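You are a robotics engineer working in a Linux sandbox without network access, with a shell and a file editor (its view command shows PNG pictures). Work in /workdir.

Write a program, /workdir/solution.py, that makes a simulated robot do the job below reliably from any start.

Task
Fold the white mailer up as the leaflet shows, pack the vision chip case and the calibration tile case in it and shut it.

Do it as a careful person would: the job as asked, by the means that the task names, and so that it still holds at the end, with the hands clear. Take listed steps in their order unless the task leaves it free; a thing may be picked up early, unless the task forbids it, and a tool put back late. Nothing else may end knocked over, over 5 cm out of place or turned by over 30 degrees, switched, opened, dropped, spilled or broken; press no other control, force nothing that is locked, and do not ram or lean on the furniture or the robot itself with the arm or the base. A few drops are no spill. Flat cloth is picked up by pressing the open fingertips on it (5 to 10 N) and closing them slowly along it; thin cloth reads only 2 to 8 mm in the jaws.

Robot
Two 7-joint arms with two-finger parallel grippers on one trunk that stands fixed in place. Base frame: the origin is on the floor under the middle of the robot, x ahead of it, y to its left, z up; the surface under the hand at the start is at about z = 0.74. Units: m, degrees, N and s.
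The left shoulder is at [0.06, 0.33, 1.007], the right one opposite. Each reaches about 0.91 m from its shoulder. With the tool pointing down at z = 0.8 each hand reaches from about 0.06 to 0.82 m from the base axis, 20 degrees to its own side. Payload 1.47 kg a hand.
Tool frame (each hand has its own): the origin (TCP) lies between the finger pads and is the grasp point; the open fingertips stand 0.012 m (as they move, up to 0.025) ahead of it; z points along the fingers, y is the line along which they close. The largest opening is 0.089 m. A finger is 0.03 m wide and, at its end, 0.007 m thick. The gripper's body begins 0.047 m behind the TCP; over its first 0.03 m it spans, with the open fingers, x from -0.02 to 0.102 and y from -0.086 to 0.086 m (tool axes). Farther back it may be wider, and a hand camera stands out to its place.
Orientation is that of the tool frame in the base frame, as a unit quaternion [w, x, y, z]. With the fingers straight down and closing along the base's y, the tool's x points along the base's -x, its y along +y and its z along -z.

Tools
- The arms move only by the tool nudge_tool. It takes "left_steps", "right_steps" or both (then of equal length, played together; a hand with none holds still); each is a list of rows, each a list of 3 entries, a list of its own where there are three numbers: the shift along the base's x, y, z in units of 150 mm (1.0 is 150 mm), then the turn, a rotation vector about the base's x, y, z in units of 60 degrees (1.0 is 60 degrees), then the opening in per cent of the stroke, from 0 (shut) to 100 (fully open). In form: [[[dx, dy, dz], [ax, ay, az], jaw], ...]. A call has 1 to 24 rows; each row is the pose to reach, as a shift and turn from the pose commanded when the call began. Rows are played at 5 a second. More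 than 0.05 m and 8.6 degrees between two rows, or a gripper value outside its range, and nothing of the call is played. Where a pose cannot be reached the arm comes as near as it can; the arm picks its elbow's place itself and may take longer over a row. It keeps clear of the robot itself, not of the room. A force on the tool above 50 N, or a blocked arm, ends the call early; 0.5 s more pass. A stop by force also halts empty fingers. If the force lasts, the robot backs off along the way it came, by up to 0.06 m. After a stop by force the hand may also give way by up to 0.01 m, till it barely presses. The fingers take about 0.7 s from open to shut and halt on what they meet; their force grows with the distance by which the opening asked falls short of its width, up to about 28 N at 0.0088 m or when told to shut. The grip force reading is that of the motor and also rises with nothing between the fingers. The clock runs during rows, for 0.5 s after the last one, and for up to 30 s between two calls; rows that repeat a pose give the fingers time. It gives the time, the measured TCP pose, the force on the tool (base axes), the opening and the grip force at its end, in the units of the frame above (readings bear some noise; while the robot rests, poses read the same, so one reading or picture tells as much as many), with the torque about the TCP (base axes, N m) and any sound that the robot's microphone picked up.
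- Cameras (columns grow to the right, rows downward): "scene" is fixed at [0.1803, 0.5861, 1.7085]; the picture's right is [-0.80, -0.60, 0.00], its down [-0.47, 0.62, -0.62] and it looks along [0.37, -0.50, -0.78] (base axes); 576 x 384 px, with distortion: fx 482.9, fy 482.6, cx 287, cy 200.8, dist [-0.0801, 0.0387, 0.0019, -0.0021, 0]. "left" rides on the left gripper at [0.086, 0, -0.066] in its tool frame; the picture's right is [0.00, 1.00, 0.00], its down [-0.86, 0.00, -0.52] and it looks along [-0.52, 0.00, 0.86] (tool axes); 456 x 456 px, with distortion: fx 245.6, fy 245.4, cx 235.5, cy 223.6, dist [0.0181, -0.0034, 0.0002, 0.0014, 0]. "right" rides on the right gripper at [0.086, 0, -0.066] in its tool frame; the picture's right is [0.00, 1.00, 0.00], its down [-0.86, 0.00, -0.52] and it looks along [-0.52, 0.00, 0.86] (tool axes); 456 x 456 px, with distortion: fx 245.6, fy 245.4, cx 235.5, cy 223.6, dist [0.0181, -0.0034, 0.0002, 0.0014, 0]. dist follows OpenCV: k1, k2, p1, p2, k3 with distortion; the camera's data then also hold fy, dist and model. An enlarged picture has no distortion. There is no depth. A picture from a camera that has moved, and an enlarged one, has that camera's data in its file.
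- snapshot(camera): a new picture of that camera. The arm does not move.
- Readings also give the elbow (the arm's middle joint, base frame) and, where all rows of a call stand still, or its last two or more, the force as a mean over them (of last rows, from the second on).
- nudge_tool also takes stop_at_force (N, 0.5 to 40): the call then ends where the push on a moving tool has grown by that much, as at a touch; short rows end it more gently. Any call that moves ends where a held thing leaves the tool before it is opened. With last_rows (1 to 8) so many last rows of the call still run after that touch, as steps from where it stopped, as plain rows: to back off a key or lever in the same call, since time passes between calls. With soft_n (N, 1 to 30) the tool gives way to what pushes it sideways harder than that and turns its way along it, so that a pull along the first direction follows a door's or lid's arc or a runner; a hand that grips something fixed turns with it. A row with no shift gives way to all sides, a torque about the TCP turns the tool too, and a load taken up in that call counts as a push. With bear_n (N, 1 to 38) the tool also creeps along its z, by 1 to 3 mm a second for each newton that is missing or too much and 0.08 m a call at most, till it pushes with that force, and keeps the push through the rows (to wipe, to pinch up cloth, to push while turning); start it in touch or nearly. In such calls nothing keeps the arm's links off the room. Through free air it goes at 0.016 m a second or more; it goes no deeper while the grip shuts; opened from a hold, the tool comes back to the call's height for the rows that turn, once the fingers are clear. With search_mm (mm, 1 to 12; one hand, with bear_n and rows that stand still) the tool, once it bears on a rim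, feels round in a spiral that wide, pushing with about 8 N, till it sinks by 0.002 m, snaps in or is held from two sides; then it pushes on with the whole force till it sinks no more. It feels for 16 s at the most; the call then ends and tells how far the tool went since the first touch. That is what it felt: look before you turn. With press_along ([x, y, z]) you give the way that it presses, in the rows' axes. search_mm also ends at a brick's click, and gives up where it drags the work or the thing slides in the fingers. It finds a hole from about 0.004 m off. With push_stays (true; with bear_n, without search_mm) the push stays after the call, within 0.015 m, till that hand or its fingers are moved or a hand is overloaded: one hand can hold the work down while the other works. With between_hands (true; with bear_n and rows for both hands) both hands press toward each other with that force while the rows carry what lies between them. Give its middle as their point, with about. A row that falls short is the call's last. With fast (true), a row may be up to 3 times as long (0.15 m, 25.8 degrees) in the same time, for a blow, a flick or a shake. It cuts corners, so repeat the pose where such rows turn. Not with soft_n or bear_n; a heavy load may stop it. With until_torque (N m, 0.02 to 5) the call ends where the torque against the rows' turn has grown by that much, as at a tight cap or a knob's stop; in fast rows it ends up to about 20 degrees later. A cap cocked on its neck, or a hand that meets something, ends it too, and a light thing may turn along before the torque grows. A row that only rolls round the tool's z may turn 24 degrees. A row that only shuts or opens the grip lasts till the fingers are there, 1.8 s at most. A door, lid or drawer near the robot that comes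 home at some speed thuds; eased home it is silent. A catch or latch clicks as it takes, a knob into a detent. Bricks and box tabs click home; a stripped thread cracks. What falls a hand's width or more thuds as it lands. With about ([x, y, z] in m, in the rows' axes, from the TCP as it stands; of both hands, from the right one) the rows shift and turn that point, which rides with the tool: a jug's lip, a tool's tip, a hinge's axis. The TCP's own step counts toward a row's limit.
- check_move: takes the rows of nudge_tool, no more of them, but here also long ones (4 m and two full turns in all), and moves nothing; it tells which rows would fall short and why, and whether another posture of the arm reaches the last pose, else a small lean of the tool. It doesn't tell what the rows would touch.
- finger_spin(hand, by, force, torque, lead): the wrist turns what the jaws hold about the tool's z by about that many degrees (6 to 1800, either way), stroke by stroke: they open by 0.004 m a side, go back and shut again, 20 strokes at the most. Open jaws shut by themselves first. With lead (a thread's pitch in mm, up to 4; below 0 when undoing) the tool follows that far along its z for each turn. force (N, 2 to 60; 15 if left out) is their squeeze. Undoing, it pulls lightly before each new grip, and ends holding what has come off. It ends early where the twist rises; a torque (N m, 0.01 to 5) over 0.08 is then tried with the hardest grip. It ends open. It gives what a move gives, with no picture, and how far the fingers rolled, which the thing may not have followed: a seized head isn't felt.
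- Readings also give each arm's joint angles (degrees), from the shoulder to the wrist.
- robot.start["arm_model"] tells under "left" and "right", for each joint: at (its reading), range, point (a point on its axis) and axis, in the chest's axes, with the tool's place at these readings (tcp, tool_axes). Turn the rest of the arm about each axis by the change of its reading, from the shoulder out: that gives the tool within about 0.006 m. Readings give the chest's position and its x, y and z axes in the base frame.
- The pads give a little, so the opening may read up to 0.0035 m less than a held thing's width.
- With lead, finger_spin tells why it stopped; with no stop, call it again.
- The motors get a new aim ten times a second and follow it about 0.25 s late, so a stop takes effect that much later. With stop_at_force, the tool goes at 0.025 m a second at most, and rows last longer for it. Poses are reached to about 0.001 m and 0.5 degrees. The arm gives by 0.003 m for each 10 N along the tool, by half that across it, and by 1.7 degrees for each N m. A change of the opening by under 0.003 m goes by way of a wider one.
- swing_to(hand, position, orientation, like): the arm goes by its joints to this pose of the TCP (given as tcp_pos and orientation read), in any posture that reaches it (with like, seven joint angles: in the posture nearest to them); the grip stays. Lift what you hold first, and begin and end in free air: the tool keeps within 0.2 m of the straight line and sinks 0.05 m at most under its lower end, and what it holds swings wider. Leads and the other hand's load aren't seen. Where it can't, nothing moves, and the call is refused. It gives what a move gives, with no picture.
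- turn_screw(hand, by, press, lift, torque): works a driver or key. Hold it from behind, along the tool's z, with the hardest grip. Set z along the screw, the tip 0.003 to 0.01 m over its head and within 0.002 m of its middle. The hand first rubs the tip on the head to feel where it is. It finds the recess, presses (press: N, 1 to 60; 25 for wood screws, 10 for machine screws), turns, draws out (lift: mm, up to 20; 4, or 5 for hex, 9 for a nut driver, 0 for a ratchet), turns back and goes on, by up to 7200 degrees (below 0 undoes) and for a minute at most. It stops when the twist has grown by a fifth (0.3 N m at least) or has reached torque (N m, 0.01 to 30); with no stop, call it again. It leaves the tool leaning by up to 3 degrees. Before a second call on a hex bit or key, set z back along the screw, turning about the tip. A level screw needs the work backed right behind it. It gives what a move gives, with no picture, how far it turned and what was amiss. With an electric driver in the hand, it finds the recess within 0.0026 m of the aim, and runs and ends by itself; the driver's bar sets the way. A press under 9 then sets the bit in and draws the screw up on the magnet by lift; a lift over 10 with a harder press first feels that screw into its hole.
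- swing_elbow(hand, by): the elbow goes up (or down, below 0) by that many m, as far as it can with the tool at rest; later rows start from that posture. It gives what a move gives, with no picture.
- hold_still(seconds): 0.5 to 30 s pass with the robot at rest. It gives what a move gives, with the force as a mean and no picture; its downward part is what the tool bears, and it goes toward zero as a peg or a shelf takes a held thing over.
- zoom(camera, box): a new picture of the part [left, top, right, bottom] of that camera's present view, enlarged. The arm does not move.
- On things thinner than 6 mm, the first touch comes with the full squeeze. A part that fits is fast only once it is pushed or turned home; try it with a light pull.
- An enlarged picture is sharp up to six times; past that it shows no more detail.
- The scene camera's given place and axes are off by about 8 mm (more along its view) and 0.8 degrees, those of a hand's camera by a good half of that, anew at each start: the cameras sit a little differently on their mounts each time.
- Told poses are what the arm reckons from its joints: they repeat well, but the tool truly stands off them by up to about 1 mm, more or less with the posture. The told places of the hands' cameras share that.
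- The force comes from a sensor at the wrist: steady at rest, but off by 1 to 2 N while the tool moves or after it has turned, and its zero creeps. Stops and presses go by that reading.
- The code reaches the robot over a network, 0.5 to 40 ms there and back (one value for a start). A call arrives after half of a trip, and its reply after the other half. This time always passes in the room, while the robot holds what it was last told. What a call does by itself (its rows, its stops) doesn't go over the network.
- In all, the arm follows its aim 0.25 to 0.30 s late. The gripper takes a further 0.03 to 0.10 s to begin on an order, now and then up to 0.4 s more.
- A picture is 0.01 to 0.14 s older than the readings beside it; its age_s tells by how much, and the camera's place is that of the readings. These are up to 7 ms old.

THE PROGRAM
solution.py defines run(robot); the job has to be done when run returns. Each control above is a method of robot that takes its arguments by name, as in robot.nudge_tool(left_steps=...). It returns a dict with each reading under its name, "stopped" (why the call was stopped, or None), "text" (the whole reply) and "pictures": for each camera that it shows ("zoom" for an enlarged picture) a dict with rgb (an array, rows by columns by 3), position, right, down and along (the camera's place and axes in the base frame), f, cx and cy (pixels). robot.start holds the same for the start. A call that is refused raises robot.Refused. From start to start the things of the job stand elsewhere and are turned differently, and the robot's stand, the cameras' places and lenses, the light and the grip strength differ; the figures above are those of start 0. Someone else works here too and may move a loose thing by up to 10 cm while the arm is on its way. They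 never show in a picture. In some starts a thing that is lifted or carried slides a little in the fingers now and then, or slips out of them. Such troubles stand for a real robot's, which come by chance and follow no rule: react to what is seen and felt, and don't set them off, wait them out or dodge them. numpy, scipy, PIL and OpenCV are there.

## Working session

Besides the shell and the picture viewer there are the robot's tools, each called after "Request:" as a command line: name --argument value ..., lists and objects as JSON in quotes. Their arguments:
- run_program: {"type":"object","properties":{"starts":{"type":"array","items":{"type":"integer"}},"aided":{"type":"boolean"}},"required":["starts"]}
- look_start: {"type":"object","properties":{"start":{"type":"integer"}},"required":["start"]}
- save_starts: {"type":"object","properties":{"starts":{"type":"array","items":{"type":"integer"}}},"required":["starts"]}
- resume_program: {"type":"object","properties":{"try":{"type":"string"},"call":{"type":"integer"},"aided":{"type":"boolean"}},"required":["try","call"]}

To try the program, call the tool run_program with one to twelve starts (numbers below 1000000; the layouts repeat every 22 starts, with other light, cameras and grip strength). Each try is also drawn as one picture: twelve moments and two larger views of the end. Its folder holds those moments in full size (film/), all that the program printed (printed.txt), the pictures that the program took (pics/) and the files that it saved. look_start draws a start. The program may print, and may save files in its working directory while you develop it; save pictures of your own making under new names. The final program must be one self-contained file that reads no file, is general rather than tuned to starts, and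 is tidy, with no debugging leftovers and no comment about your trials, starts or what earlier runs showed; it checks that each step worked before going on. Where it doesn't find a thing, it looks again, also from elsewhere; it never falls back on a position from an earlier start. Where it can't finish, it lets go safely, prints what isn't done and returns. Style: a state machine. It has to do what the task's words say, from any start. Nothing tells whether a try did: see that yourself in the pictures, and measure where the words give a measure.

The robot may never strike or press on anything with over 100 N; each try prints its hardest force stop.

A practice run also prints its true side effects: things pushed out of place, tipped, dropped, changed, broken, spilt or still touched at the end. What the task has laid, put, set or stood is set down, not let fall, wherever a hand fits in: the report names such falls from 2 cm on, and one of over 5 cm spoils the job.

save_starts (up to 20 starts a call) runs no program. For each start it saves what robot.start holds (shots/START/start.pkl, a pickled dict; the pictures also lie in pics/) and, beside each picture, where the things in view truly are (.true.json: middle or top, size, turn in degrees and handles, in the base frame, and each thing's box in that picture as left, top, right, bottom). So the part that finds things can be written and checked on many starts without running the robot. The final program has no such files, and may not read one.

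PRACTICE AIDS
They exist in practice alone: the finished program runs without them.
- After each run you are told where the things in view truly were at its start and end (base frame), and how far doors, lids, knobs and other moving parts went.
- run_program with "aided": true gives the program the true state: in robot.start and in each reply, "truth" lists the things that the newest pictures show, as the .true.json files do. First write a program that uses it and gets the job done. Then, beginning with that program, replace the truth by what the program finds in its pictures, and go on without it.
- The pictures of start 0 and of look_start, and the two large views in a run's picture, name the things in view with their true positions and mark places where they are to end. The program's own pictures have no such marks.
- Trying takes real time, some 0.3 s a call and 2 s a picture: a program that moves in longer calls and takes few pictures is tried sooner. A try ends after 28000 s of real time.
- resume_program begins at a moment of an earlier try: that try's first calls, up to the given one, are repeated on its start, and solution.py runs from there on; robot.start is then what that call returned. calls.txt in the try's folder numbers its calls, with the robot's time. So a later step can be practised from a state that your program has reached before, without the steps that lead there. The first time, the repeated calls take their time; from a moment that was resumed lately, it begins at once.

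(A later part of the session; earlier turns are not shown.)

```bash
cd /workdir && cat dev/p3_slide.py dev/p4_pack.py dev/p5_job.py dev/dbg.py
```

```text
# ---------------------------------------------------------------- sliding the flat blank

REACH = 705.0  # from the shoulder, with the tool upright
# Opposite places on the blank's rim where two pairs of shut fingertips have it fast between them.
HOLDS = [vec(*pair[::order]) * (side, 1) for pair in
         ([(169, 68), (-169, -68)], [(103, 242), (-169, -68)],
          [(40, 294.5), (50, -125.5)], [(40, 294.5), (-50, -125.5)]) for side in HAND for order in (1, -1)]


def reach_of(side, point):
    return np.hypot(*(point - SHOULDER[side])[:2])


def frames_between(start, end, count=12):
    """The blank's places on the way from one to another, as it turns about its middle."""
    frames = []
    for share in np.linspace(0, 1, count):
        yaw = start.yaw + share * wrap(end.yaw - start.yaw)
        middle = (1 - share) * start.world(MIDDLE) + share * end.world(MIDDLE)
        frames.append(Frame(*(middle - rz(yaw) @ MIDDLE)[:2], yaw))
    return frames


def plan_stroke(start, goal, edge):
    """A hold for the two hands and the stroke with it that brings the blank nearest to its goal."""
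    def possible(hold, frame):
        left, right = frame.world(np.pad(hold, ((0, 0), (0, 1))))
        return (min(left[0], right[0]) > edge + 4 and left[1] - right[1] > 220
                and max(reach_of(LEFT, left), reach_of(RIGHT, right)) < REACH)

    ends = [goal]
    for yaw in sweep(start.yaw + wrap(goal.yaw - start.yaw), start.yaw, 4):
        for depth, across in itertools.product((150, 130, 170, 110, 190), (0, -50, 50)):
            ends.append(Frame(*(vec(edge + depth, goal.y + across, 0) - rz(yaw) @ MIDDLE)[:2], yaw))
    for end, hold in itertools.product(ends, [hold for hold in HOLDS if possible(hold, start)]):
        if possible(hold, end) and all(possible(hold, frame) for frame in frames_between(start, end)):
            return dict(zip(HAND, hold)), frames_between(start, end)
    return None


def slide_blank(arms, hold, frames):
    """Sets the fingertips on the table at opposite places of the blank and takes it along between them."""
    midway = frames[len(frames) // 2]

    def finger(side, frame, out=(0, 0), z=-1.4):
        bearing = heading_of(midway.world((*hold[side], 0)) - SHOULDER[side])
        heading = 180 * round(wrap(bearing - midway.yaw) / 180)
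        return frame.pose(RIGHT, (*(hold[side] + np.sign(hold[side]) * out), z), down(heading))

    start, end = frames[0], frames[-1]
    arms.move({side: [finger(side, start, (12, 12), z) for z in (90, 24)] for side in HAND})
    arms.move({side: [finger(side, start, (12, 12))] for side in HAND}, touch=12, step=1.5)
    if max(arms.tip(side)[2] for side in HAND) > TABLE_Z + CARD / 2:
        raise Trouble("a finger came down on something")
    show('landed')
    arms.move({side: [finger(side, start, (0, 12)), finger(side, start)] for side in HAND}, step=6); show('in')
    arms.move({side: [finger(side, frame) for frame in frames[1:]] for side in HAND}, step=12); show('there')
    arms.move({side: [finger(side, end, (4, 4), z) for z in (-1, 10, 90)] for side in HAND})


def drag(arms, side, point, R, shift):
    """Lays the shut fingertips on a thing and draws it over what it lies on."""
    pose = tip_pose(point + (0, 0, 2), R)
    arms.turn(side, down(heading_of(R[:, 0])), 0)
    arms.go(side, lifted(backed(pose, 80), 40), lifted(pose, 15))
    if arms.go(side, lifted(pose, -6), touch=2, step=1.5):
        pressing = lifted(arms.measured(side), -2)._replace(jaw=0); show('on')
        pose = pressing._replace(p=pressing.p + shift)
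        arms.go(side, pressing, pose, step=8); show('drawn')
    arms.go(side, lifted(pose, 30), lifted(backed(pose, 40), 90))


def draw_near(arms, side, point):
    """Drags a thing toward the robot with the outstretched hand."""
    too_far = max(0.0, reach_of(side, point) - REACH)
    R = rz(heading_of(point - SHOULDER[side])) @ ry(-min(3 + too_far / 4.2, 45)) @ down(side * 90)
    drag(arms, side, point, R, (-max(too_far + 40, 70), 0, 0))


# ---------------------------------------------------------------- the cases

class Packer:
    """Picks up and sets down the cases, each with the hand on its own side."""

    GRIP_Z = 5.5

    def __init__(self, arms, eyes):
        self.arms, self.eyes = arms, eyes
        self.held = None

    def around(self, case, frame, jaw=STROKE):
        heading = case.side * 70 + wrap(frame.yaw - case.side * 70, 180)
        return tip_pose(frame.origin + (0, 0, self.GRIP_Z), down(heading), jaw)

    def pick(self, case, frame):
        arms, side, width = self.arms, case.side, case.size[1]
        for _ in range(6):
            if reach_of(side, frame.origin) > REACH:
                draw_near(arms, side, frame.origin + (12, 0, case.size[2]))
            else:
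                pose = self.around(case, frame)
                arms.turn(side, pose.R, pose.jaw)
                arms.go(side, lifted(pose, 90), lifted(pose, 20))
                blocked = arms.go(side, pose, touch=5, step=2.5)
                now = None if blocked else find_case(self.eyes.state, self.eyes.view(side), case); show_case(case, now)
                if now and now.near(frame, 15, 15, period=180):
                    grip = self.around(case, now, width)._replace(jaw=0)
                    arms.go(side, self.around(case, now), grip, grip, grip); show('grip')
                    if abs(arms.measured(side).jaw - width) < 5:
                        self.held = case
                        return
                opened = arms.aim[side]._replace(jaw=STROKE)
                arms.go(side, opened, lifted(opened, 90))
            frame = self.eyes.case(case)
        raise Trouble(f"the {case.name} could not be picked up")

    def set_down(self, depth):
        """Lowers the held case until it stands, and lets go of it."""
        arms, case = self.arms, self.held
        self.held = None
        if arms.measured(case.side).jaw > case.size[2] / 2:
            end = lifted(arms.aim[case.side], -depth)
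            if not arms.go(case.side, lifted(end, 12), touch=4, carrying=True):
                arms.go(case.side, end, touch=4, step=2, carrying=True); show('down')
            opened = arms.measured(case.side)._replace(jaw=case.size[1] + 7)
            arms.go(case.side, opened, opened, opened, lifted(opened, 20), lifted(opened, 95)); show('off')

    def put_aside(self, case, frame, spot):
        self.pick(case, frame)
        low = lifted(self.arms.aim[case.side], 9)
        self.arms.go(case.side, low, low._replace(p=vec(*spot, low.p[2])), step=25, carrying=True)
        self.set_down(13)

    def pack(self, case, frame, box):
        arms, side = self.arms, case.side

        def carried(x, y, height):
            return box.pose(side, (x, y, self.GRIP_Z + height), down(270), case.size[1])._replace(jaw=0)

        self.pick(case, frame)
        x, y, _ = box.local(arms.aim[side].p)
        low, beside = lifted(arms.aim[side], 12), carried(275, -15, 12)
        arms.go(side, low, low._replace(p=carried(max(275, abs(x)), y, 12).p), low._replace(p=beside.p), beside,
                carried(215, -2, 12), carried(195, -2, 78), carried(35, -2, 78), carried(35, 3, 72), carrying=True); show('over')
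        self.set_down(74)
        arms.go(side, *[box.pose(side, (215, -30, 130), down(camera)) for camera in (260, 130, 0)])

    def shift(self, case, frame, box, x, y):
        """Drags a case that lies in or by the mailer, where the open fingers have no room, to a place."""
        goal = box.world((case.side * x, y, 0))
        drag(self.arms, case.side, frame.origin + (0, 0, case.size[2]), down(-case.side * 90), goal - frame.origin)


# ---------------------------------------------------------------- the job

FOLDING_Y, SHUTTING_Y = 20.0, 150.0  # the lid is worked on farther left, where the right forearm has room
SHUT = {"lid": 90, "tuck": 88, "front": 89}
Stage = namedtuple("Stage", "name act done creases")


class Job:
    """A state machine: it stays in a stage until a look at the result shows that the stage is done."""

    TRIES = 3

    def __init__(self, robot):
        self.troubles = (Trouble, robot.Refused)
        self.arms = Arms(robot)
        self.eyes = Eyes(self.arms)
        self.folder = Folder(self.arms)
        self.packer = Packer(self.arms, self.eyes)
        self.has_room = False
        self.latched = set()

    def stages(self):
        def folding(name, act, least, **loose):
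            creases = {**loose, **{crease: likely for crease, (likely, _) in least.items()}}
            return Stage(name, act, lambda: all(self.angle(crease) > low for crease, (_, low) in least.items()), creases)

        def ears(side):
            return folding(f"fold the {HAND[side]} ears in", lambda: self.fold_ears(side),
                           {f"{HAND[side]} {end} ear": (86, 45) for end in ("front", "back")}, back=72, front=90)

        def wall_up(side):
            return folding(f"raise the {HAND[side]} side wall", lambda: self.raise_side_wall(side),
                           {f"{HAND[side]} outer": (48, 36)}, back=78)

        def wall_in(side):
            return Stage(f"roll the {HAND[side]} inner wall in", lambda: self.roll_side_wall(side),
                         lambda: side in self.latched and self.angle(f"{HAND[side]} outer") > 75,
                         {"back": 84, f"{HAND[side]} outer": 90})

        def wing(side):
            return folding(f"fold the {HAND[side]} lid wing", lambda: self.fold_wing(side),
                           {f"{HAND[side]} wing": (90, 80)}, back=88, lid=0)

        def packing(case):
            return Stage(f"pack the {case.name}", lambda: self.pack(case), lambda: self.is_packed(case), {"back": 84})

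        return [
            Stage("find the mailer", self.survey, lambda: bool(self.eyes.state), {}),
            Stage("move the cases out of the way", self.make_room, lambda: self.has_room, {}),
            folding("raise the back wall", self.raise_back_wall, {"back": (72, 58)}),
            folding("raise the front wall", self.raise_front_wall, {"front": (90, 78)}, back=72),
            ears(LEFT), ears(RIGHT), wall_up(RIGHT), wall_in(RIGHT), wall_up(LEFT), wall_in(LEFT),
            *map(packing, CASES),
            folding("fold the tuck flap", self.fold_tuck, {"tuck": (59, 35)}, back=86),
            wing(LEFT), wing(RIGHT),
            Stage("shut the lid", self.shut, self.is_shut, SHUT),
        ]

    def run(self):
        stages, tries = self.stages(), 0
        while stages and tries < self.TRIES:
            stage = stages[0]; log('==', stage.name, *[np.round(self.arms.reply[h + '_joint angles'][2]) for h in HAND.values()])
            if not self.attempt(self.unwind, stage.act):
                self.attempt(self.back_off)
            if self.attempt(lambda: self.check(stage)):
                stages, tries = stages[1:], 0
            else:
                tries += 1
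        self.attempt(lambda: self.arms.move({side: [lookout(side, 500, 330)] for side in HAND}))
        if stages:
            print("Not done: " + "; ".join(stage.name for stage in stages) + ".")
        else:
            print("The mailer is folded, packed and shut.")

    def attempt(self, *actions):
        try:
            for action in actions:
                action()
            self.folder.let_go()
        except self.troubles as trouble:
            print(f"Trouble: {trouble}"); log('TROUBLE', trouble)
            return False
        return True

    def unwind(self):
        if self.arms.wound_up():
            self.folder.ready()

    def check(self, stage):
        if stage.creases:
            self.look(stage.creases)
        if not stage.done():
            raise Trouble(f"still to do: {stage.name}")

    def back_off(self):
        if self.packer.held:
            self.packer.set_down(100)
        self.folder.retreat()

    def angle(self, crease):
        return self.eyes.state.get(crease, 0.0)

    def look(self, creases):
        """Measures the mailer from above, with the other hand and from its new place if need be."""
        arms, eyes, folder = self.arms, self.eyes, self.folder
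        for side in (LEFT, RIGHT, LEFT):
            box = folder.box
            eyes.state.update(x=box.x, y=box.y, yaw=box.yaw)
            x, y, _ = box.world(MIDDLE)
            above = Frame(min(x, 620), y, -90).pose(side, (0, -86, 285), rx(22) @ down(90))
            before = arms.aim[side]
            found = eyes.mailer([eyes.view(side, above)], creases)
            folder.box = frame_of(eyes.state)
            if found and folder.box.near(box, 40, 25):
                return arms.go(side, before)
            arms.move({hand: [lookout(hand)] for hand in HAND})
        raise Trouble("the mailer is not to be seen")

    def place(self, y):
        """Where the mailer is worked on once its front wall is up."""
        return Frame(max(self.eyes.state["edge"] + 88, 490), y, -90)

    def hold(self, side, y):
        self.arms.move({hand: [self.folder.aside(hand)] for hand in HAND})
        self.folder.hold_front(side, self.place(y))

    def survey(self):
        self.folder.ready()
        self.eyes.survey()
        self.folder.box = frame_of(self.eyes.state); show_fit(None, self.eyes.state, None, ['edge'])

    def make_room(self):
        edge = self.eyes.state["edge"]
        for case in CASES:
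            out = -case.side
            needed = min(max(out * self.folder.box.world(MIDDLE)[1] + 295, out * FOLDING_Y + 335), 420)
            frame = self.eyes.case(case); show_case(case, frame)
            if out * frame.y < needed:
                self.packer.put_aside(case, frame, (min(edge + 200, 620), out * (needed + 20)))
                if out * self.eyes.case(case).y < needed:
                    raise Trouble(f"the {case.name} is still in the way")
        self.has_room = True

    def lay_out(self, creases):
        """Brings the blank to the table's edge, with its front wall jutting out toward the robot."""
        edge = self.eyes.state["edge"]
        goal = Frame(edge + 75, FOLDING_Y, -90)
        for _ in range(8):
            box = self.folder.box
            if box.near(goal, 30, 3) and abs(box.x - goal.x) < 6:
                return
            stroke = plan_stroke(box, goal, edge)
            if stroke:
                slide_blank(self.arms, *stroke)
                self.folder.box = stroke[1][-1]
            else:
                draw_near(self.arms, LEFT if box.y > 0 else RIGHT, box.world(MIDDLE) + (0, 0, CARD))
            self.arms.move({side: [lookout(side, 520, 300, 200)] for side in HAND})
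            self.look(creases)
        raise Trouble("the blank does not come to lie at the table's edge")

    def raise_back_wall(self):
        self.lay_out({})
        self.folder.back_wall(120 - (self.folder.box.x - self.eyes.state["edge"]), self.angle("back"))

    def raise_front_wall(self):
        self.lay_out({"back": 72})
        self.folder.front_wall()
        self.folder.let_go()
        self.look({"back": 72, "front": 90})
        self.hold(RIGHT, FOLDING_Y)

    def fold_ears(self, side):
        self.hold(-side, FOLDING_Y)
        for end in (-1, 1):
            self.folder.ear(side, end)

    def raise_side_wall(self, side):
        self.hold(-side, FOLDING_Y)
        self.folder.start_side_wall(side)

    def roll_side_wall(self, side):
        if self.latched:
            self.hold(-side, FOLDING_Y)
        else:
            self.folder.hold_lid(-side, self.angle("back"))
        self.arms.heard = ""
        self.eyes.state.update({"front": 90, f"{HAND[side]} top": 87, f"{HAND[side]} inner": 93})
        self.folder.side_wall(side)
        if "click" in self.arms.heard:
            self.latched.add(side)

    def is_packed(self, case):
        """Whether the latest look shows the case on the mailer's floor, clear of where the lid's flaps go."""
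        frame = find_case(self.eyes.state, self.eyes.latest, case); show_case(case, frame)
        if not frame:
            return False
        x, y, _ = self.folder.box.local(case_corners(frame, case.size)).T
        return case.side * x.mean() > 22 and abs(x).max() < 87 and -51 < y.min() and y.max() < 62

    def pack(self, case):
        box, eyes, packer = self.folder.box, self.eyes, self.packer
        frame = find_case(eyes.state, eyes.latest, case)
        if frame and all(abs(box.local(frame.origin)) < (100, 60, 1)):
            packer.shift(case, frame, box, 35, 3)
        else:
            frame = eyes.case(case); show_case(case, frame)
            x, y, _ = box.local(frame.origin)
            if abs(x) < 230:
                packer.shift(case, frame, box, 280, y)
                frame = eyes.case(case)
            packer.pack(case, frame, box)
        self.arms.go(case.side, self.folder.aside(case.side))

    def fold_tuck(self):
        self.hold(RIGHT, SHUTTING_Y)
        self.folder.tuck(LEFT, self.angle("tuck"))

    def fold_wing(self, side):
        self.hold(-side, SHUTTING_Y)
        self.folder.wing(side)

    def shut(self):
        self.folder.back_up(RIGHT)
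        begun = self.angle("lid")
        self.eyes.state.update(tuck=88, back=89)
        if begun < 65:
            self.folder.lead_in(LEFT, begun)
        else:
            on_lid = self.folder.on_top(LEFT, begun - 5, 100)
            self.arms.go(LEFT, self.folder.aside(LEFT, 180), lifted(on_lid, 40), on_lid)
        self.folder.press_lid(LEFT)

    def is_shut(self):
        """Whether the lid lies flat on the walls, as a low look from the side shows it."""
        eyes, folder = self.eyes, self.folder
        above, beside = eyes.latest, folder.box.pose(RIGHT, (170, -62, 210), ry(44) @ down())
        found = eyes.mailer([above, eyes.view(RIGHT, beside)], SHUT)
        self.arms.go(RIGHT, folder.aside(RIGHT))
        return found and self.angle("lid") > 85


def run(robot):
    Job(robot).run()

# ---- development only
import io,re,time,pickle
np.set_printoptions(precision=1,suppress=True,linewidth=250)
TRUTH={}; LOG=[None]; CUR={}
SHORT={'front wall':'front','back wall':'back','lid':'lid','tuck flap':'tuck'}
for s_ in ('left','right'):
    for k_,v_ in {'front ear':'front ear','back ear':'back ear','outer':'outer wall','top':'wall top','inner':'inner wall','wing':'lid wing'}.items(): SHORT[f'{s_} {v_}']=f'{s_} {k_}'
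def log(*a):
    s=io.StringIO(); print(*a,file=s); t=re.sub(' +',' ',s.getvalue()).replace('[ ','[').replace(' ]',']').replace("'",'').replace('. ',' ').replace('.]',']').replace('w-1 ',' ').replace('w0 ',' ').replace('F[0 0 0]','').replace('array','')
    if LOG[0]: print(t,end='')
    else: open('log.txt','a').write(t)
def note(r):
    for t in r.get('truth') or []:
        n=t['name'].replace('white mailer ',''); TRUTH[SHORT.get(n,n)]=dict(t,at=r.get('clock',CUR.get('clock')))
    CUR['clock']=r.get('clock',CUR.get('clock'))
_take=Arms.take
def take(self,r):
    _take(self,r); note(r)
    e=[l for l in r['text'].split('\n') if l and not l.startswith(('clock','left_','right_','chest','left joints','right joints','stops so','hardest')) and 'as much as was asked' not in l and 'mean' not in l]
    for h in ('left','right'):
        j=r[h+'_joint angles']
        if abs(j[6])>164 or abs(j[5])<18 or abs(j[2])>120 or r.get(h+'_elbow',[0,0])[1]<-.365: log('  j',h,np.round(j),r.get(h+'_elbow'))
    if e: log('  !',r['clock'],[x[:150] for x in e])
Arms.take=take
def true_frame():
    m=TRUTH['white mailer']; return Frame(m['centre'][0]*1000,m['centre'][1]*1000,m['yaw'])
def show(tag='',*keys):
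    A=CUR['arms']
    if 'white mailer' not in TRUTH:
        F=CUR['job'].folder.box; log(tag,A.reply['clock'],*[f"{HAND[s][0]}{F.local(A.tip(s)).round()}w{A.measured(s).jaw:.0f} F{(A.force(s)@F.R).round(1)}" for s in HAND]); return
    F=true_frame(); m=TRUTH['white mailer']
    last=CUR.setdefault('last',{}); ch={n for n,t in TRUTH.items() if 'now' in t and abs(t['now']-last.get(n,0))>1.5}; last.update({n:TRUTH[n]['now'] for n in ch})
    ang=' '.join((''.join(w[0] for w in n.split()) if ' ' in n else n)+f"={t['now']:.0f}"+('?' if t['at']!=CUR['clock'] else '') for n,t in sorted(TRUTH.items()) if 'now' in t and (n in ch or tag=='all') and (not keys or any(k in n for k in keys)))
    log(tag,A.reply['clock'],*[f"{HAND[s][0]}{F.local(A.tip(s)).round()}w{A.measured(s).jaw:.0f} F{(A.force(s)@F.R).round(1)}" for s in HAND],f"@{F.x:.0f},{F.y:.0f},{F.yaw:.0f}"+(f" tilt{m['tilt']}" if m['tilt'] else '')+('?' if m['at']!=CUR['clock'] else ''),ang)

_init=Arms.__init__
def init(self,robot):
    if 'arm_model' not in robot.start: robot.start['arm_model']=ARM0
    _init(self,robot)
Arms.__init__=init
ARM0={'left': {'at': [75.02, -35.18, -57.19, 127.81, -30.04, 75.21, -148.35], 'range': [[-175.0, 175.0], [-116.0, 118.0], [-175.0, 175.0], [-3.0, 181.0], [-175.0, 175.0], [-95.0, 178.0], [-175.0, 175.0]], 'point': [[0.06, 0.33, 0.0], [0.06, 0.33, 0.0], [0.0164, 0.4931, 0.2395], [0.065, 0.482, 0.2559], [0.3818, 0.3322, 0.2336], [0.3818, 0.3322, 0.2336], [0.4466, 0.2923, 0.1367]], 'axis': [[0.0, 0.0, -1.0], [0.966, 0.2585, 0.0], [0.1489, -0.5565, -0.8174], [0.3459, 0.8037, -0.4842], [-0.8232, 0.5076, 0.2545], [0.5248, 0.8512, 0.0], [-0.0007, 0.0004, 1.0]], 'slides': [False, False, False, False, False, False, False], 'tcp': [0.4467, 0.2922, -0.0131], 'tool_axes': [[-1.0, 0.0001, -0.0007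], [0.0001, 1.0, -0.0004], [0.0007, -0.0004, -1.0]]}, 'right': {'at': [85.57, -22.54, -50.52, 114.08, -17.48, 81.11, -139.8], 'range': [[-175.0, 175.0], [-116.0, 118.0], [-175.0, 175.0], [-3.0, 181.0], [-175.0, 175.0], [-95.0, 178.0], [-175.0, 175.0]], 'point': [[0.06, -0.33, 0.0], [0.06, -0.33, 0.0], [0.0513, -0.442, 0.2706], [0.0941, -0.4144, 0.2834], [0.3767, -0.2069, 0.3036], [0.3767, -0.2069, 0.3036], [0.4349, -0.158, 0.2066]], 'axis': [[0.0, 0.0, 1.0], [-0.997, 0.0772, 0.0], [-0.0296, -0.3822, 0.9236], [-0.5789, 0.7598, 0.2959], [0.756, 0.6361, -0.1543], [-0.6439, 0.7651, -0.001], [0.0008, -0.0007, -1.0]], 'slides': [False, False, False, False, False, False, False], 'tcp': [0.4351, -0.1581, 0.0568], 'tool_axes': [[-1.0, 0.0019, -0.0008], [0.0019, 1.0, -0.0007], [0.0008, -0.0007, -1.0]]}}

def show_fit(view,state,outline,creases):
    CUR['n']=CUR.get('n',0)+1; ab=lambda n:''.join(w[0] for w in n.split()) if ' ' in n else n
    if view and LOG[0]!=1: pickle.dump({'pic':CUR['pic'],'side':view.side,'jaw':CUR['jaw'],'state':state,'creases':creases,'truth':dict(TRUTH)},open(f"look{CUR['n']:02}.pkl",'wb'))
    T='white mailer' in TRUTH and true_frame()
    log(f" look{CUR['n']}",CUR['clock'],vec(*[state[k] for k in PLACE]),*(['err',vec(state['x']-T.x,state['y']-T.y,wrap(state['yaw']-T.yaw))] if T else []),'mis%.3f'%outline.misfit(state) if outline else '',
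        *[f"{ab(n)}={state[n]:.0f}"+(f"/{TRUTH[n]['now']:.0f}" if n in TRUTH else '') for n in creases])
def show_case(case,frame):
    CUR['n']=CUR.get('n',0)+1; t=TRUTH.get(case.name)
    if LOG[0]!=1: pickle.dump({'pic':CUR['pic'],'side':CUR['side'],'jaw':CUR['jaw'],'state':CUR['job'].eyes.state,'case':case.name,'truth':dict(TRUTH)},open(f"case{CUR['n']:02}.pkl",'wb'))
    log(f" case{CUR['n']}",case.colour,'mis%.2f'%CUR['misfit'],*([vec(frame.x,frame.y,frame.yaw)] if frame else []),*(['err',vec(frame.x-t['centre'][0]*1000,frame.y-t['centre'][1]*1000,wrap(frame.yaw-t['yaw'],180))] if frame and t else []))
_view=View.__init__
def view_init(self,side,picture,jaw): CUR.update(pic=picture,jaw=jaw,side=side); _view(self,side,picture,jaw)
View.__init__=view_init
class Spy:
    def __init__(s,r): s.r=r
    def __getattr__(s,k): return getattr(s.r,k)
    def snapshot(s,**k): r=s.r.snapshot(**k); note(r); return r
def make_job(robot):
    j=CUR['job']=Job(Spy(robot)); CUR['arms']=j.arms; note(robot.start); return j
def run(robot):
    make_job(robot).run(); show('all')
```

```bash
cd /workdir && cat dev/p1_see.py
```

```text
def frame_of(state):
    return Frame(state["x"], state["y"], state["yaw"])


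def mailer_shapes(state, eye):
    """The corners of each panel's white face toward an eye, with the creases bent as the state has them."""
    frame = frame_of(state)
    placed, faces = {None: (frame.R, frame.origin)}, []
    for name, panel in PANELS.items():
        R, shift = placed[panel.parent]
        bend = cv2.Rodrigues(panel.axis * np.radians(state.get(name, 0.0)))[0]
        R, shift = placed[name] = R @ bend, shift + R @ (panel.pivot - bend @ panel.pivot)
        corners, normal = panel.outline @ R.T + shift, R[:, 2]
        faces.append(corners + normal * np.sign((eye - corners[0]) @ normal) * CARD / 2)
    return faces


def case_corners(frame, size):
    return frame.world(vec(*itertools.product((-0.5, 0.5), (-0.5, 0.5), (0, 1))) * size)


# ---------------------------------------------------------------- seeing

# A "state" is a dict of what is known: the table's edge, a thing's place, its creases, the cameras' mounts.
PLACE = ["x", "y", "yaw"]
SCALES = [(4, 4.0), (4, 1.5), (2, 1.2)]  # by how much a picture is shrunk and then blurred
FREE_DEPTH = 450.0  # of the table in front of the leaflet
MOUNT = {side: [(side, index) for index in range(6)] for side in HAND}


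def blur(image, sigma):
    return cv2.GaussianBlur(np.float32(image), (0, 0), sigma)


class View:
    """A hand camera's picture, with its pixels told apart by how their colour differs from the table's."""

    def __init__(self, side, picture, jaw):
        self.side = side
        self.position = 1000 * vec(*picture["position"])
        self.axes = vec(picture["right"], picture["down"], picture["along"])
        self.focal, self.centre = vec(picture["f"], picture["fy"]), vec(picture["cx"], picture["cy"])
        lens = np.diag([*self.focal, 1.0])
        lens[:2, 2] = self.centre
        rgb = blur(cv2.undistort(np.ascontiguousarray(picture["rgb"]), lens, vec(*picture["dist"])), 0.7) + 1
        self.open = self.past_fingers(rgb.shape[:2], jaw)
        warmth, light = np.log(rgb[..., 0] / rgb[..., 2]), rgb.mean(axis=2)
        smooth = blur(warmth, 3)
        wood = self.open & (smooth > np.percentile(smooth[self.open], 93) - 0.12)
        warmth, light = warmth - np.median(warmth[wood]), light / np.median(light[wood])
        self.table = np.clip((warmth + 0.26) / 0.16, 0, 1) * (light > 0.4)
        self.blue = (warmth < -0.62) & (light > 0.4)
        speck = 2 * round(1500 / (self.position[2] - TABLE_Z + 40)) + 1  # pixels; wider than the tile's white squares
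        body = cv2.morphologyEx(light, cv2.MORPH_OPEN, cv2.getStructuringElement(cv2.MORPH_ELLIPSE, (speck, speck)))
        grey = (warmth < -0.17) & ~self.blue
        self.shades = {"blue": [self.blue], "black": [grey & (body < limit) for limit in (1.3, 1.05, 0.85, 0.7, 0.6, 0.5)]}
        self.marks = light - body > 0.45

    def past_fingers(self, shape, jaw):
        """The pixels that the gripper does not hide."""
        mask = np.pad(np.ones(np.subtract(shape, 12), np.uint8), 6)
        pad = jaw / 2
        finger = vec((pad - 9, 6, 120), (pad + 18, 6, 120), (pad + 24, 33, 80), (pad + 80, 50, 70), (pad - 9, 75, 70))
        for side in HAND:
            pixels = finger[:, :2] * (side, 1) / finger[:, 2:] * self.focal + self.centre
            cv2.fillPoly(mask, [np.int32(pixels)], 0)
        mask[int(self.centre[1] + 0.7 * self.focal[1]):] = 0
        return mask > 0

    def camera(self, state):
        """The camera's place and axes, corrected for how it sits on its mount."""
        mount = vec(*[state.get(key, 0.0) for key in MOUNT[self.side]])
        return self.position + mount[:3] @ self.axes, cv2.Rodrigues(mount[3:] / 400)[0] @ self.axes

    def project(self, state, points):
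        position, axes = self.camera(state)
        local = (points - position) @ axes.T
        return local[..., :2] / np.maximum(local[..., 2:], 20) * self.focal + self.centre

    def ground(self, state, pixels, height=0.0):
        """Where the rays of these pixels come down to a height over the table."""
        position, axes = self.camera(state)
        rays = ((pixels - self.centre) / self.focal) @ axes[:2] + axes[2]
        return position + rays * (TABLE_Z + height - position[2]) / np.minimum(rays[..., 2:], -0.01)

    def draw(self, state, shapes, shrink=1, fine=3):
        """How much of each pixel these convex shapes cover."""
        size = np.floor_divide(self.open.shape, shrink)
        image = np.zeros(size * fine, np.uint8)
        pixels = np.int32(np.round(16 * ((self.project(state, np.vstack(shapes)) + 0.5) * fine / shrink - 0.5)))
        for corners in np.split(pixels, np.cumsum([len(shape) for shape in shapes[:-1]], dtype=int)):
            cv2.fillConvexPoly(image, cv2.convexHull(corners), 255, shift=4)
        return np.float32(cv2.resize(image, size[::-1], interpolation=cv2.INTER_AREA)) / 255


class Outline:
    """Fits a model to what is seen of a thing: per view, the pixels that show it and those that can tell."""

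    def __init__(self, shapes, sights):
        self.shapes = shapes
        self.sights = {shrink: [(view, *(cv2.resize(np.float32(mask), None, fx=1 / shrink, fy=1 / shrink,
                                                    interpolation=cv2.INTER_AREA) for mask in masks))
                                for view, *masks in sights] for shrink in (1, 2, 4)}

    def drawn(self, state, view, shrink):
        return view.draw(state, self.shapes(state, view.position), shrink)

    def errors(self, state, shrink):
        return [(self.drawn(state, view, shrink) - seen) * known for view, seen, known in self.sights[shrink]]

    def cost(self, state, shrink=4):
        return sum(float((error ** 2).sum()) for error in self.errors(state, shrink)) * shrink ** 2

    def misfit(self, state):
        """The wrong pixels on and near the model, as a share of its own."""
        wrong = area = 0.0
        for view, seen, known in self.sights[2]:
            model = self.drawn(state, view, 2)
            wrong += ((abs(model - seen) > 0.7) * known * cv2.dilate(model, np.ones((15, 15)))).sum()
            area += (model * known).sum()
        return (wrong + 5) / (area + 5)

    def fit(self, state, free, scales=SCALES):
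        """Gauss-Newton steps on the blurred difference, from coarse to fine."""
        def residual(values):
            return np.concatenate([blur(error, sigma).ravel()
                                   for error in self.errors({**state, **dict(zip(free, values))}, shrink)])

        first = values = vec(*[state.get(key, 0.0) for key in free])
        for shrink, sigma in scales:
            for _ in range(6):
                slopes = np.array([residual(values + step) - residual(values - step)
                                   for step in np.eye(len(free)) * shrink * 0.6], float) / (shrink * 1.2)
                prior = 0.02 / shrink ** 2
                step = np.linalg.solve(slopes @ slopes.T + prior * np.eye(len(free)),
                                       slopes @ residual(values) + prior * (values - first))
                values = values - step / max(1, abs(step).max() / (4 * shrink))
                if abs(step).max() < 0.1 * shrink:
                    break
        return {**state, **dict(zip(free, values))}


def table_edge(state, views):
    """The x of the table's near edge."""
    xs, firsts = np.arange(200.0, 620), []
    for view in views:
        rows = view.position[1] + view.side * np.arange(0, 260, 5)
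        pixels = np.float32(view.project(state, np.stack(np.broadcast_arrays(xs, rows[:, None], TABLE_Z), axis=2)))
        table = cv2.remap(np.float32(view.table * view.open), pixels, None, cv2.INTER_LINEAR) > 0.65
        table = cv2.morphologyEx(np.uint8(table), cv2.MORPH_OPEN, np.ones((3, 21)))
        firsts += [xs[row.argmax()] for row in table if row.any()]
    if len(firsts) < 15:
        raise Trouble("the table's edge is not to be seen")
    return float(np.percentile(firsts, 35))


def mailer_outline(state, views):
    sights = []
    for view in views:
        x, y, _ = np.moveaxis(view.ground(state, np.moveaxis(np.indices(view.open.shape)[::-1], 0, 2)), 2, 0)
        over_table = (x > state["edge"] + 4) & (x < state["edge"] + FREE_DEPTH) & (abs(y) < 490)
        sights.append((view, 1 - view.table, view.open & over_table & (blur(view.blue, 3) < 0.1)))
    return Outline(mailer_shapes, sights)


def find_blank(state, views):
    """The flat blank, wherever it lies and however it is turned."""
    outline = mailer_outline(state, views)

    def best_at(yaw):
        spots = itertools.product(state["edge"] + np.arange(60, 330, 65), np.arange(-195, 196, 65))
        return min(({**state, **dict(zip(PLACE, (*(spot - (rz(yaw) @ MIDDLE)[:2]), yaw)))} for spot in spots),
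                   key=outline.cost)

    rough = [outline.fit(best_at(yaw), PLACE, SCALES[:1]) for yaw in range(-180, 180, 30)]
    return outline.fit(min(rough, key=outline.cost), PLACE)


def find_case(state, view, case):
    """Where a case lies, if this view shows it."""
    found = []
    for shade in view.shades[case.colour]:
        blobs = cv2.findContours(np.uint8(blur(shade & view.open, 1.5) > 0.5), cv2.RETR_LIST, cv2.CHAIN_APPROX_SIMPLE)[0]
        for hull in map(cv2.convexHull, blobs):
            (x, y), sides, yaw = cv2.minAreaRect(np.float32(view.ground(state, hull[:, 0], case.size[2] / 2)[:, :2]))
            seen = cv2.fillConvexPoly(np.zeros(shade.shape, np.uint8), hull, 1)
            if not 0 < x - state["edge"] < FREE_DEPTH or view.marks[seen > 0].mean() < case.marks \
                    or not np.allclose(sorted(sides), sorted(case.size[:2]), rtol=0.55):
                continue
            outline = Outline(lambda guess, eye: [case_corners(frame_of(guess), case.size)], [(view, seen, view.open)])
            for turn in (0, 90):
                fitted = outline.fit({**state, "x": x, "y": y, "yaw": yaw + turn}, PLACE, SCALES[2:])
                found.append((outline.cost(fitted, 2) / seen.sum(), frame_of(fitted)))
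    misfit, frame = min(found, key=lambda pair: pair[0], default=(1.0, None)); CUR['misfit']=misfit
    return frame if misfit < 0.18 else None


def lookout(side, x=550.0, out=360.0, height=320.0, camera=90.0):
    """A pose from which a hand looks down and across the table."""
    return tip_pose((x, -side * out, TABLE_Z + height), down(-side * camera))


class Eyes:
    """Looks with the hand cameras and keeps the state."""

    def __init__(self, arms):
        self.arms = arms
        self.state = {}
        self.latest = None

    def view(self, side, *path):
        path = path or [self.arms.aim[side]]
        self.arms.go(side, *path, path[-1], path[-1])
        picture = self.arms.robot.snapshot(camera=HAND[side])["pictures"][HAND[side]]
        self.latest = View(side, picture, self.arms.measured(side).jaw)
        return self.latest

    def survey(self):
        """Finds the table's edge and the blank, and from several views of it how the cameras sit."""
        self.arms.move({side: [lookout(side)] for side in HAND})
        far, near = [self.view(side) for side in HAND], []
        state = {"edge": table_edge({}, far)}
        x = min(state["edge"] + 170, 600)
        for side in HAND:
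            near += [self.view(side, lookout(side, x, 90, 280)), self.view(side, lookout(side, x - 60, -40, 270, -130))]
            self.arms.go(side, lookout(side))
        outline = mailer_outline(state, near + far)
        state = outline.fit(find_blank(state, near[::2]), PLACE + MOUNT[LEFT] + MOUNT[RIGHT])
        if outline.misfit(state) > 0.03:
            raise Trouble("the flat mailer is not to be seen")
        self.state = {**state, "edge": table_edge(state, far)}

    def mailer(self, views, creases):
        """Brings the mailer's place and these creases up to date; tells whether the views show it."""
        outline, free = mailer_outline(self.state, views), PLACE + list(creases)

        def doubt(state):
            return outline.cost(state, 2) + sum(0.5 * abs(state[name] - likely) for name, likely in creases.items())

        def settle(state):
            state = outline.fit(outline.fit(state, PLACE, SCALES[:1]), free, SCALES[1:])
            for name, likely in creases.items():
                state = min(({**state, name: angle} for angle in (state[name], *range(0, likely + 20, 4))), key=doubt)
            return outline.fit(state, free, SCALES[2:])

        state = min(settle({**self.state, **creases}), settle(self.state), key=doubt)
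        if outline.misfit(state) > 0.03:
            shifts = itertools.product(range(-120, 121, 40), range(-120, 121, 40), range(-40, 41, 20))
            guesses = [{**self.state, **{key: self.state[key] + by for key, by in zip(PLACE, shift)}} for shift in shifts]
            state = min([state] + [settle(guess) for guess in sorted(guesses, key=outline.cost)[:3]], key=doubt)
        show_fit(views[-1], state, outline, creases)
        if outline.misfit(state) > 0.1:
            return False
        self.state = state
        return True

    def case(self, case):
        """Looks for a case from one place after another."""
        edge = self.state["edge"]
        spots = [(550, 360), (min(edge + 300, 620), 260), (edge + 70, 200), (550, 430)]
        for side in (case.side, -case.side):
            for spot in spots:
                frame = find_case(self.state, self.view(side, lookout(side, *spot)), case)
                if frame:
                    return frame
            self.arms.go(side, lookout(side))
        raise Trouble(f"the {case.name} is not to be seen")
```

```bash
cd /workdir && cat dev/p2_fold.py
```

```text
# ---------------------------------------------------------------- folding

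def on_panel(angle, along, off=CARD / 2):
    """(outward, up) from a crease to a point on the outside of a panel that is raised by an angle."""
    return vec(along * cos(angle) + off * sin(angle), along * sin(angle) - off * cos(angle))


def under_edge(angle, length, depth, tilt):
    """The same for the end of a tilted pad that reaches in under the panel's edge by a depth."""
    return on_panel(angle, length) - on_panel(max(angle, 90 - tilt), depth, 0)


def lifted(pose, by):
    return pose._replace(p=pose.p + vec(0, 0, by))


def backed(pose, by):
    return pose._replace(p=pose.p - by * pose.R[:, 2])


def sweep(first, last, step):
    return np.linspace(first, last, int(np.ceil(abs(last - first) / step)) + 1)


def ramp(value, *pairs):
    return float(np.interp(value, *zip(*pairs)))


class Folder:
    """The hand movements that fold the mailer, which lies in self.box."""

    SET_TIME = 6.0

    def __init__(self, arms):
        self.arms = arms
        self.box = None
        self.way_out = {}

    def ready(self):
        """Brings the hands to the middle, where they have room to turn, and the elbows up."""
        arms = self.arms
        spots = {side: vec(500, -side * 260, 1050) for side in HAND}
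        twists = {side: lean_and_twist(side, arms.aim[side])[2] for side in HAND}
        arms.move({side: [Pose(spots[side], down(heading_of(spots[side] - SHOULDER[side]) + twists[side]), 0)]
                   for side in HAND})
        for side in HAND:
            arms.swing(side, Pose(spots[side], down(-side * 90), 0))

    def aside(self, side, camera=0.0):
        return self.box.pose(side, (215, -10, 130), ry(20) @ down(camera))

    def press(self, side, pose, force=24.0):
        """Lowers a hand from just above something until it presses straight down on it with this force."""
        arms = self.arms
        arms.go(side, lifted(pose, 4))
        free, felt, aim = arms.force(side), np.zeros(3), pose.p
        for _ in range(14):
            step = (felt - vec(0, 0, force)) * GIVE * 0.7
            aim = aim + np.clip(step, -3, 3)
            arms.go(side, pose._replace(p=aim))
            felt = arms.force(side) - free; log('   press', aim - pose.p, felt)
            if felt[2] > 0.8 * force and np.hypot(*felt[:2]) < 0.2 * force:
                return
            if felt[2] < 2 and pose.p[2] - aim[2] > 12:
                break
        if felt[2] < 0.6 * force:
            raise Trouble("the pressing hand got no hold")

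    def back_wall(self, overhang, begun=0.0):
        """Levers the blank up by its overhanging front to get a finger under the lid, then swings that over."""
        arms, box = self.arms, self.box
        slant = rx(45) @ down(180)
        holder = box.pose(LEFT, (10, -27, CARD + 3), slant)
        lever = box.pose(LEFT, (30, -98, CARD + 3), slant)

        def lifter(angle, x=68.0, jaw=48.0):
            R = rz(ramp(angle, (25, 0), (75, 70), (110, 80))) @ ry(ramp(angle, (25, 62), (80, 15), (130, 0))) \
                @ rx(ramp(angle, (8, 10), (30, 22))) @ down(90)
            below = ramp(angle, (8, 11), (30, 15), (80, 2))
            out, up = on_panel(angle, ramp(angle, (25, 200), (80, 186)), below)
            return box.pose(RIGHT, (x - ramp(angle, (25, 0), (80, 6)), 59 + out, CARD / 2 + up), R, jaw, 1)

        first = max(8, begun)
        arms.move({LEFT: [self.aside(LEFT), lifted(lever, 80), lifted(lever, 6)],
                   RIGHT: [self.aside(RIGHT), lifted(lifter(first, 96), 80), lifter(first, 96)]})
        if begun < 8:
            arms.go(LEFT, lifted(lever, -2 - (overhang - 8) * sin(15)), step=3); show('seesaw')
        arms.go(RIGHT, lifter(first), step=8); show('under')
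        arms.go(LEFT, lifted(lever, 6), step=4)
        arms.go(LEFT, lifted(holder, 16))
        self.press(LEFT, holder, 33); show('hold')
        arms.go(RIGHT, *[lifter(a) for a in sweep(first + 6, 137, 6)]); show(137)
        arms.wait(self.SET_TIME)
        arms.go(RIGHT, *[lifter(a, jaw=56) for a in sweep(137, 70, 10)], lifted(lifter(70, jaw=56), 70)); show('rest')
        self.way_out = {LEFT: [lifted(holder, 34), box.pose(LEFT, (150, -80, 90), down(100)), self.aside(LEFT)],
                        RIGHT: [box.pose(RIGHT, (200, 100, 270), down(170), 34),
                                box.pose(RIGHT, (230, -30, 230), down(60)), self.aside(RIGHT)]}

    def front_wall(self):
        """Hooks a finger under the overhanging front wall and lays it far enough over to stay upright."""
        arms, box = self.arms, self.box
        holder = box.pose(LEFT, (36, 12, CARD + 5), ry(20) @ down())

        def lifter(angle, length=60.0):
            tilt = ramp(angle, (20, 38), (90, 22))
            out, up = under_edge(angle, length, 12, tilt)
            return box.pose(RIGHT, (65, -59 - out, CARD / 2 + up), rx(tilt) @ down(180), 34, -1)

        self.way_out[LEFT] = [lifted(holder, 15), box.pose(LEFT, (36, 0, 100), ry(20) @ down()), self.aside(LEFT)]
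        turning = [self.aside(RIGHT, camera) for camera in (0, 90, 180)]
        arms.go(RIGHT, *turning, box.pose(RIGHT, (180, -130, 120), rx(20) @ down(180), 34))
        arms.move({LEFT: self.way_out[LEFT][::-1], RIGHT: [lifted(lifter(0, 76), 40)]})
        self.press(LEFT, holder, 28); show('hold')
        arms.go(RIGHT, lifter(-2, 76), lifter(-2), step=12); show('edge')
        arms.go(RIGHT, *[lifter(a) for a in sweep(8, 60, 10)]); show(60)
        arms.go(RIGHT, *[lifter(a) for a in sweep(70, 140, 10)])
        arms.go(RIGHT, *[lifter(a) for a in sweep(141, 161, 0.9)]); show(162)
        arms.wait(self.SET_TIME)
        arms.go(RIGHT, *[lifter(a) for a in sweep(150, 80, 15)], lifted(lifter(80), 40)); show('rest')
        arms.go(RIGHT, *turning[::-1])

    def ear(self, side, end):
        """Folds in the front (end = -1) or back (+1) ear of one side."""
        arms, box = self.arms, self.box
        first, wall = (-30, 60) if end < 0 else (0, 62)

        def pusher(angle, gap=0.0):
            out, inward = on_panel(angle, ramp(angle, (0, 45), (90, 38)), ramp(angle, (0, 14), (90, 13)) + gap)
            R = rz(-end * ramp(angle, (0, -10), (30, -5), (140, 35))) @ ry(40) @ down()
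            return box.pose(side, (100 + out, end * (wall - inward), ramp(angle, (0, 16), (90, 23))), R)

        arms.go(side, backed(pusher(first, 14), 80), pusher(first, 14))
        arms.go(side, *[pusher(a) for a in sweep(first, 30, 15)]); show('ear30')
        arms.go(side, *[pusher(a) for a in sweep(45, 155, 15)]); show('ear')
        arms.wait(3.0)
        arms.go(side, *[pusher(a) for a in sweep(135, 75, 20)], backed(pusher(70), 70), self.aside(side)); show('rest')

    def side_wall(self, side):
        """Raises a side wall and rolls its inner wall over the ears until its tabs are home."""
        arms, box = self.arms, self.box

        def hand(x, z, jaw=0.0, tilt=0.0):
            return box.pose(side, (x, -8, z), ry(tilt) @ rx(4) @ down(270), jaw, 1)

        def lifter(angle, gap=0.0):
            out, up = on_panel(angle, 126)
            return hand(103.2 + out + 18 + gap, up - 22)

        def roller(angle):
            """One finger rolls the inner wall over by this angle while the other keeps the outer wall up.

            The tabs have to slide over the floor, so the last of the way leads a little upward.
            """
            along, off = ramp(angle, (25, 35), (80, 44), (120, 47)), ramp(angle, (0, 19), (25, 10), (90, 1.5))
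            up, inward = on_panel(min(90, 0.7 * angle), 6.6, 0) + on_panel(angle, along, off)
            up, tilt = max(up, -41.7), ramp(angle, (25, 0), (75, 12), (95, 12), (150, -10))
            jaw = (inward + CARD / 2) * cos(tilt) + up * sin(tilt) + ramp(angle, (110, 8), (160, 2), (180, 0))
            return hand(103.2 - inward, 62.7 + up, max(jaw, 0), tilt)

        over = [box.pose(side, (170, -25, 150), down(camera)) for camera in (20, 140, 260)]
        arms.go(side, *over, lifted(lifter(40, 4), 70), lifter(40, 4))
        arms.go(side, *[lifter(a) for a in sweep(46, 90, 8)]); show(90)
        arms.go(side, *[roller(a) for a in sweep(8, 102, 6)]); show('flat')
        for angle in sweep(112, 180, 10):
            arms.go(side, roller(angle)); show(round(angle))
        for _ in range(4):
            arms.go(side, roller(180)._replace(jaw=0)); show('squeeze')
            arms.go(side, hand(100, 24), hand(100, 24)); show('upright')
            if arms.measured(side).jaw < 12:
                break
        arms.go(side, hand(88, 24, 24), hand(88, 76, 24), hand(98, 76)); show('open')
        self.press(side, hand(98, 66)); show('home')
        arms.go(side, hand(98, 100), *over[::-1], self.aside(side)); show('rest')

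    def on_lid(self, lean, x, along, inward=0.0):
        """A point by the open lid, which stands in line with the back wall at this angle."""
        out, up = on_panel(lean, 61 + along, -inward)
        return vec(x, 59 + out, CARD / 2 + up)

    def tuck(self, side, begun=0.0):
        """Creases the tuck flap no further than needed: its spring will keep the lid shut."""
        arms, box = self.arms, self.box

        def on_flap(angle, jaw=0.0):
            along, inward = on_panel(angle, 32, 0)
            return box.pose(side, self.on_lid(87, 66, 115 + along, inward), rx(angle - 3) @ ry(74) @ down(), jaw)

        self.pinch(side, lambda jaw: on_flap(begun, 1.3 * jaw), "tuck flap")
        arms.go(side, *[on_flap(a) for a in sweep(begun, 122, 8)]); show(120)
        arms.go(side, *[on_flap(a) for a in sweep(114, 60, 8)], on_flap(60, 30), backed(on_flap(60, 30), 120), self.aside(side)); show('rest')

    def wing(self, side):
        """Pushes a wing round with the back of a finger and then squeezes it toward the lid."""
        arms, box = self.arms, self.box

        def pusher(angle, lean=None):
            lean = lean or ramp(angle, (60, 95), (110, 86))
            out, inward = on_panel(angle, 40, ramp(angle, (0, 12), (100, 1.5)))
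            jaw = ramp(angle, (100, 60), (130, inward + 1.5))
            return box.pose(side, self.on_lid(lean, 92 + out + ramp(angle, (0, 0), (60, 6.5)), 46, inward),
                            rx(lean - 90) @ ry(80) @ down(180), jaw, -1)

        arms.go(side, self.aside(side), self.aside(side, 180))
        arms.swing(side, lifted(backed(pusher(0, 76), 80), 20)); show('swung')
        arms.go(side, backed(pusher(0, 76), 40), pusher(0, 76))
        arms.go(side, *[pusher(a) for a in sweep(0, 45, 15)]); show(45)
        arms.go(side, *[pusher(a) for a in sweep(60, 90, 15)]); show(90)
        arms.go(side, *[pusher(a) for a in sweep(100, 158, 10)]); show('wing')
        arms.wait(self.SET_TIME)
        arms.go(side, *[pusher(a) for a in sweep(145, 75, 15)], backed(pusher(75), 90)); show('rest')
        arms.swing(side, self.aside(side, 180))
        arms.go(side, self.aside(side))

    def on_top(self, side, lid, along, jaw=0.0):
        """The rear fingertip on the outside of the lid, when that is turned down by an angle."""
        out, up = on_panel(90 + lid, along, 0)
        return self.box.pose(side, (-45, 62 + out, 62.5 + up), down(180), jaw, 1)

    def lead_in(self, side, begun):
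        """Takes the lid and its tuck flap between the open fingers and leads the flap in behind the front wall."""
        arms, box = self.arms, self.box

        def on_tuck(lid, tuck, gap=0.0):
            tilt, beyond = ramp(lid, (0, -4), (76, 14)), ramp(lid, (0, 36), (76, 28))
            jaw = (beyond * sin(tuck) + CARD + gap) / cos(lid - tilt)
            out, up = on_panel(90 + lid, 115, 0) + on_panel(90 + lid + tuck, beyond)
            return box.pose(side, (-45, 62 + out, 62.5 + up), rx(tilt) @ down(180), min(jaw, STROKE), -1)

        start = on_tuck(begun - 5, 45, 30)
        arms.go(side, box.pose(side, (215, 10, 200), down(90)), box.pose(side, (180, 30, 260), down(180), start.jaw),
                lifted(start, 40), start); show('over')
        arms.go(side, *[on_tuck(begun - 3, a, ramp(a, (70, 25), (100, 4))) for a in sweep(55, 100, 10)]); show('bent')
        arms.go(side, *[on_tuck(a, ramp(a, (24, 104), (50, 121), (66, 121), (76, 112))) for a in sweep(begun, 76, 3.5)]); show('in')
        arms.go(side, *[self.on_top(side, a, 54, 86) for a in sweep(80, 92, 3)]); show('90')
        arms.wait(self.SET_TIME)
        arms.go(side, self.on_top(side, 82, 54, 86), self.on_top(side, 86, 100)); show('off')

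    def press_lid(self, side):
        """Holds the lid down until its crease has set."""
        arms = self.arms
        self.press(side, self.on_top(side, 89, 100), 12); show('down')
        arms.wait(self.SET_TIME); show('set')
        off = self.on_top(side, 83, 100)
        arms.go(side, off, lifted(off, 60), self.aside(side, 180), self.aside(side)); show('rest')

    def start_side_wall(self, side):
        """Tips the mailer up to get a finger under a side wall, and creases that so that it stays half up."""
        arms, box = self.arms, self.box

        def lifter(angle, along=118.0):
            out, up = on_panel(angle, along, 11)
            return box.pose(side, (103.2 + out, ramp(angle, (20, -32), (80, -20)), max(up, 13)), ry(40) @ down())

        arms.move({-side: [self.on_front(-side), self.on_front(-side, tip=11), self.on_front(-side, tip=22)],
                   side: [self.aside(side), lifted(lifter(0, 155), 50), lifter(0, 155)]}, step=20); show('tipped')
        arms.go(side, lifter(0)); show('under')
        arms.go(-side, self.on_front(-side, tip=11), self.on_front(-side), lifted(self.on_front(-side), -6), step=10); show('down')
        arms.go(side, *[lifter(a, ramp(a, (15, 118), (60, 104))) for a in sweep(15, 90, 10)]); show('up')
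        arms.wait(3.0)
        arms.go(side, *[lifter(a, 104) for a in sweep(80, 40, 15)], lifter(38, 150), lifted(lifter(38, 150), 60), self.aside(side)); show('rest')

    def let_go(self, *sides):
        """Takes holding hands off the mailer."""
        paths = {side: self.way_out.pop(side) for side in sides or HAND if side in self.way_out}
        if paths:
            self.arms.move(paths)

    def hold_lid(self, side, lean):
        """Takes the open lid by its root and holds it, and with it the back wall, upright."""
        arms, box = self.arms, self.box

        def on_root(angle, jaw=0.0):
            return box.pose(side, self.on_lid(angle, 73, 18), rx(angle - 90) @ ry(85) @ down(180), jaw)

        turning = [self.aside(side, camera) for camera in (0, 90, 180)]
        arms.go(side, *turning)
        self.pinch(side, lambda jaw: on_root(lean, jaw), "lid")
        self.way_out[side] = [on_root(93), on_root(84, 50), backed(on_root(84, 50), 80)] + turning[::-1]
        arms.go(side, *[on_root(a) for a in sweep(lean, 93, 5)], lifted(on_root(93), -5)); show('hold')

    def on_front(self, side, jaw=0.0, tip=0.0):
        """A pinch on the front wall, which may tip the mailer up about its back edge."""
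        point = vec(0, 59, 0) + rx(-tip) @ vec(38, -118, 32)
        return self.box.pose(side, point, rx(-0.8 * tip) @ ry(17) @ down(), jaw)

    def hold_front(self, side, goal):
        """Takes the mailer by its front wall, slides it to a goal and holds it down."""
        self.pinch(side, lambda jaw: self.on_front(side, jaw), "front wall")
        self.box = goal
        self.way_out[side] = [self.on_front(side), self.on_front(side, 30), backed(self.on_front(side, 30), 75), self.aside(side)]
        self.arms.move({side: [self.on_front(side), lifted(self.on_front(side), -6)], -side: [self.aside(-side)]}, step=10); show('hold')

    def back_up(self, side):
        """Sets a hand behind the back wall, so that the mailer cannot slide away."""
        behind = self.box.pose(side, (52, 77, 50), rz(5) @ ry(65) @ down(90))
        near = behind._replace(p=behind.p + 12 * self.box.R[:, 1])
        self.way_out[side] = [near, backed(near, 80), self.aside(side, 90), self.aside(side)]
        self.arms.swing(side, backed(near, 170))
        self.arms.go(side, near, behind); show('hold')

    def pinch(self, side, pose, what):
        """Leads the open fingers over a panel, feeling their way, and shuts them on it."""
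        arms = self.arms
        arms.go(side, backed(pose(46), 78), backed(pose(46), 36))
        if arms.go(side, pose(46), touch=8):
            raise Trouble(f"the fingers met something on their way to the {what}")
        arms.go(side, pose(0), pose(0), pose(0)); show('pinch')
        if not 1.2 < arms.measured(side).jaw < 8:
            raise Trouble(f"the {what} is not between the fingers")

    def retreat(self):
        """Gets both hands clear from wherever a step has left them."""
        arms = self.arms
        self.way_out = {}
        loose = {side: arms.measured(side)._replace(jaw=min(STROKE, arms.measured(side).jaw + 14)) for side in HAND}
        low = [side for side in HAND if loose[side].p[2] < TABLE_Z + 270]
        for side in low:
            arms.go(side, loose[side], loose[side], backed(loose[side], 80), step=15)
        for side in low:
            arms.go(side, arms.aim[side]._replace(p=vec(500, arms.aim[side].p[1] - side * 60, TABLE_Z + 300)))
        self.ready()
```

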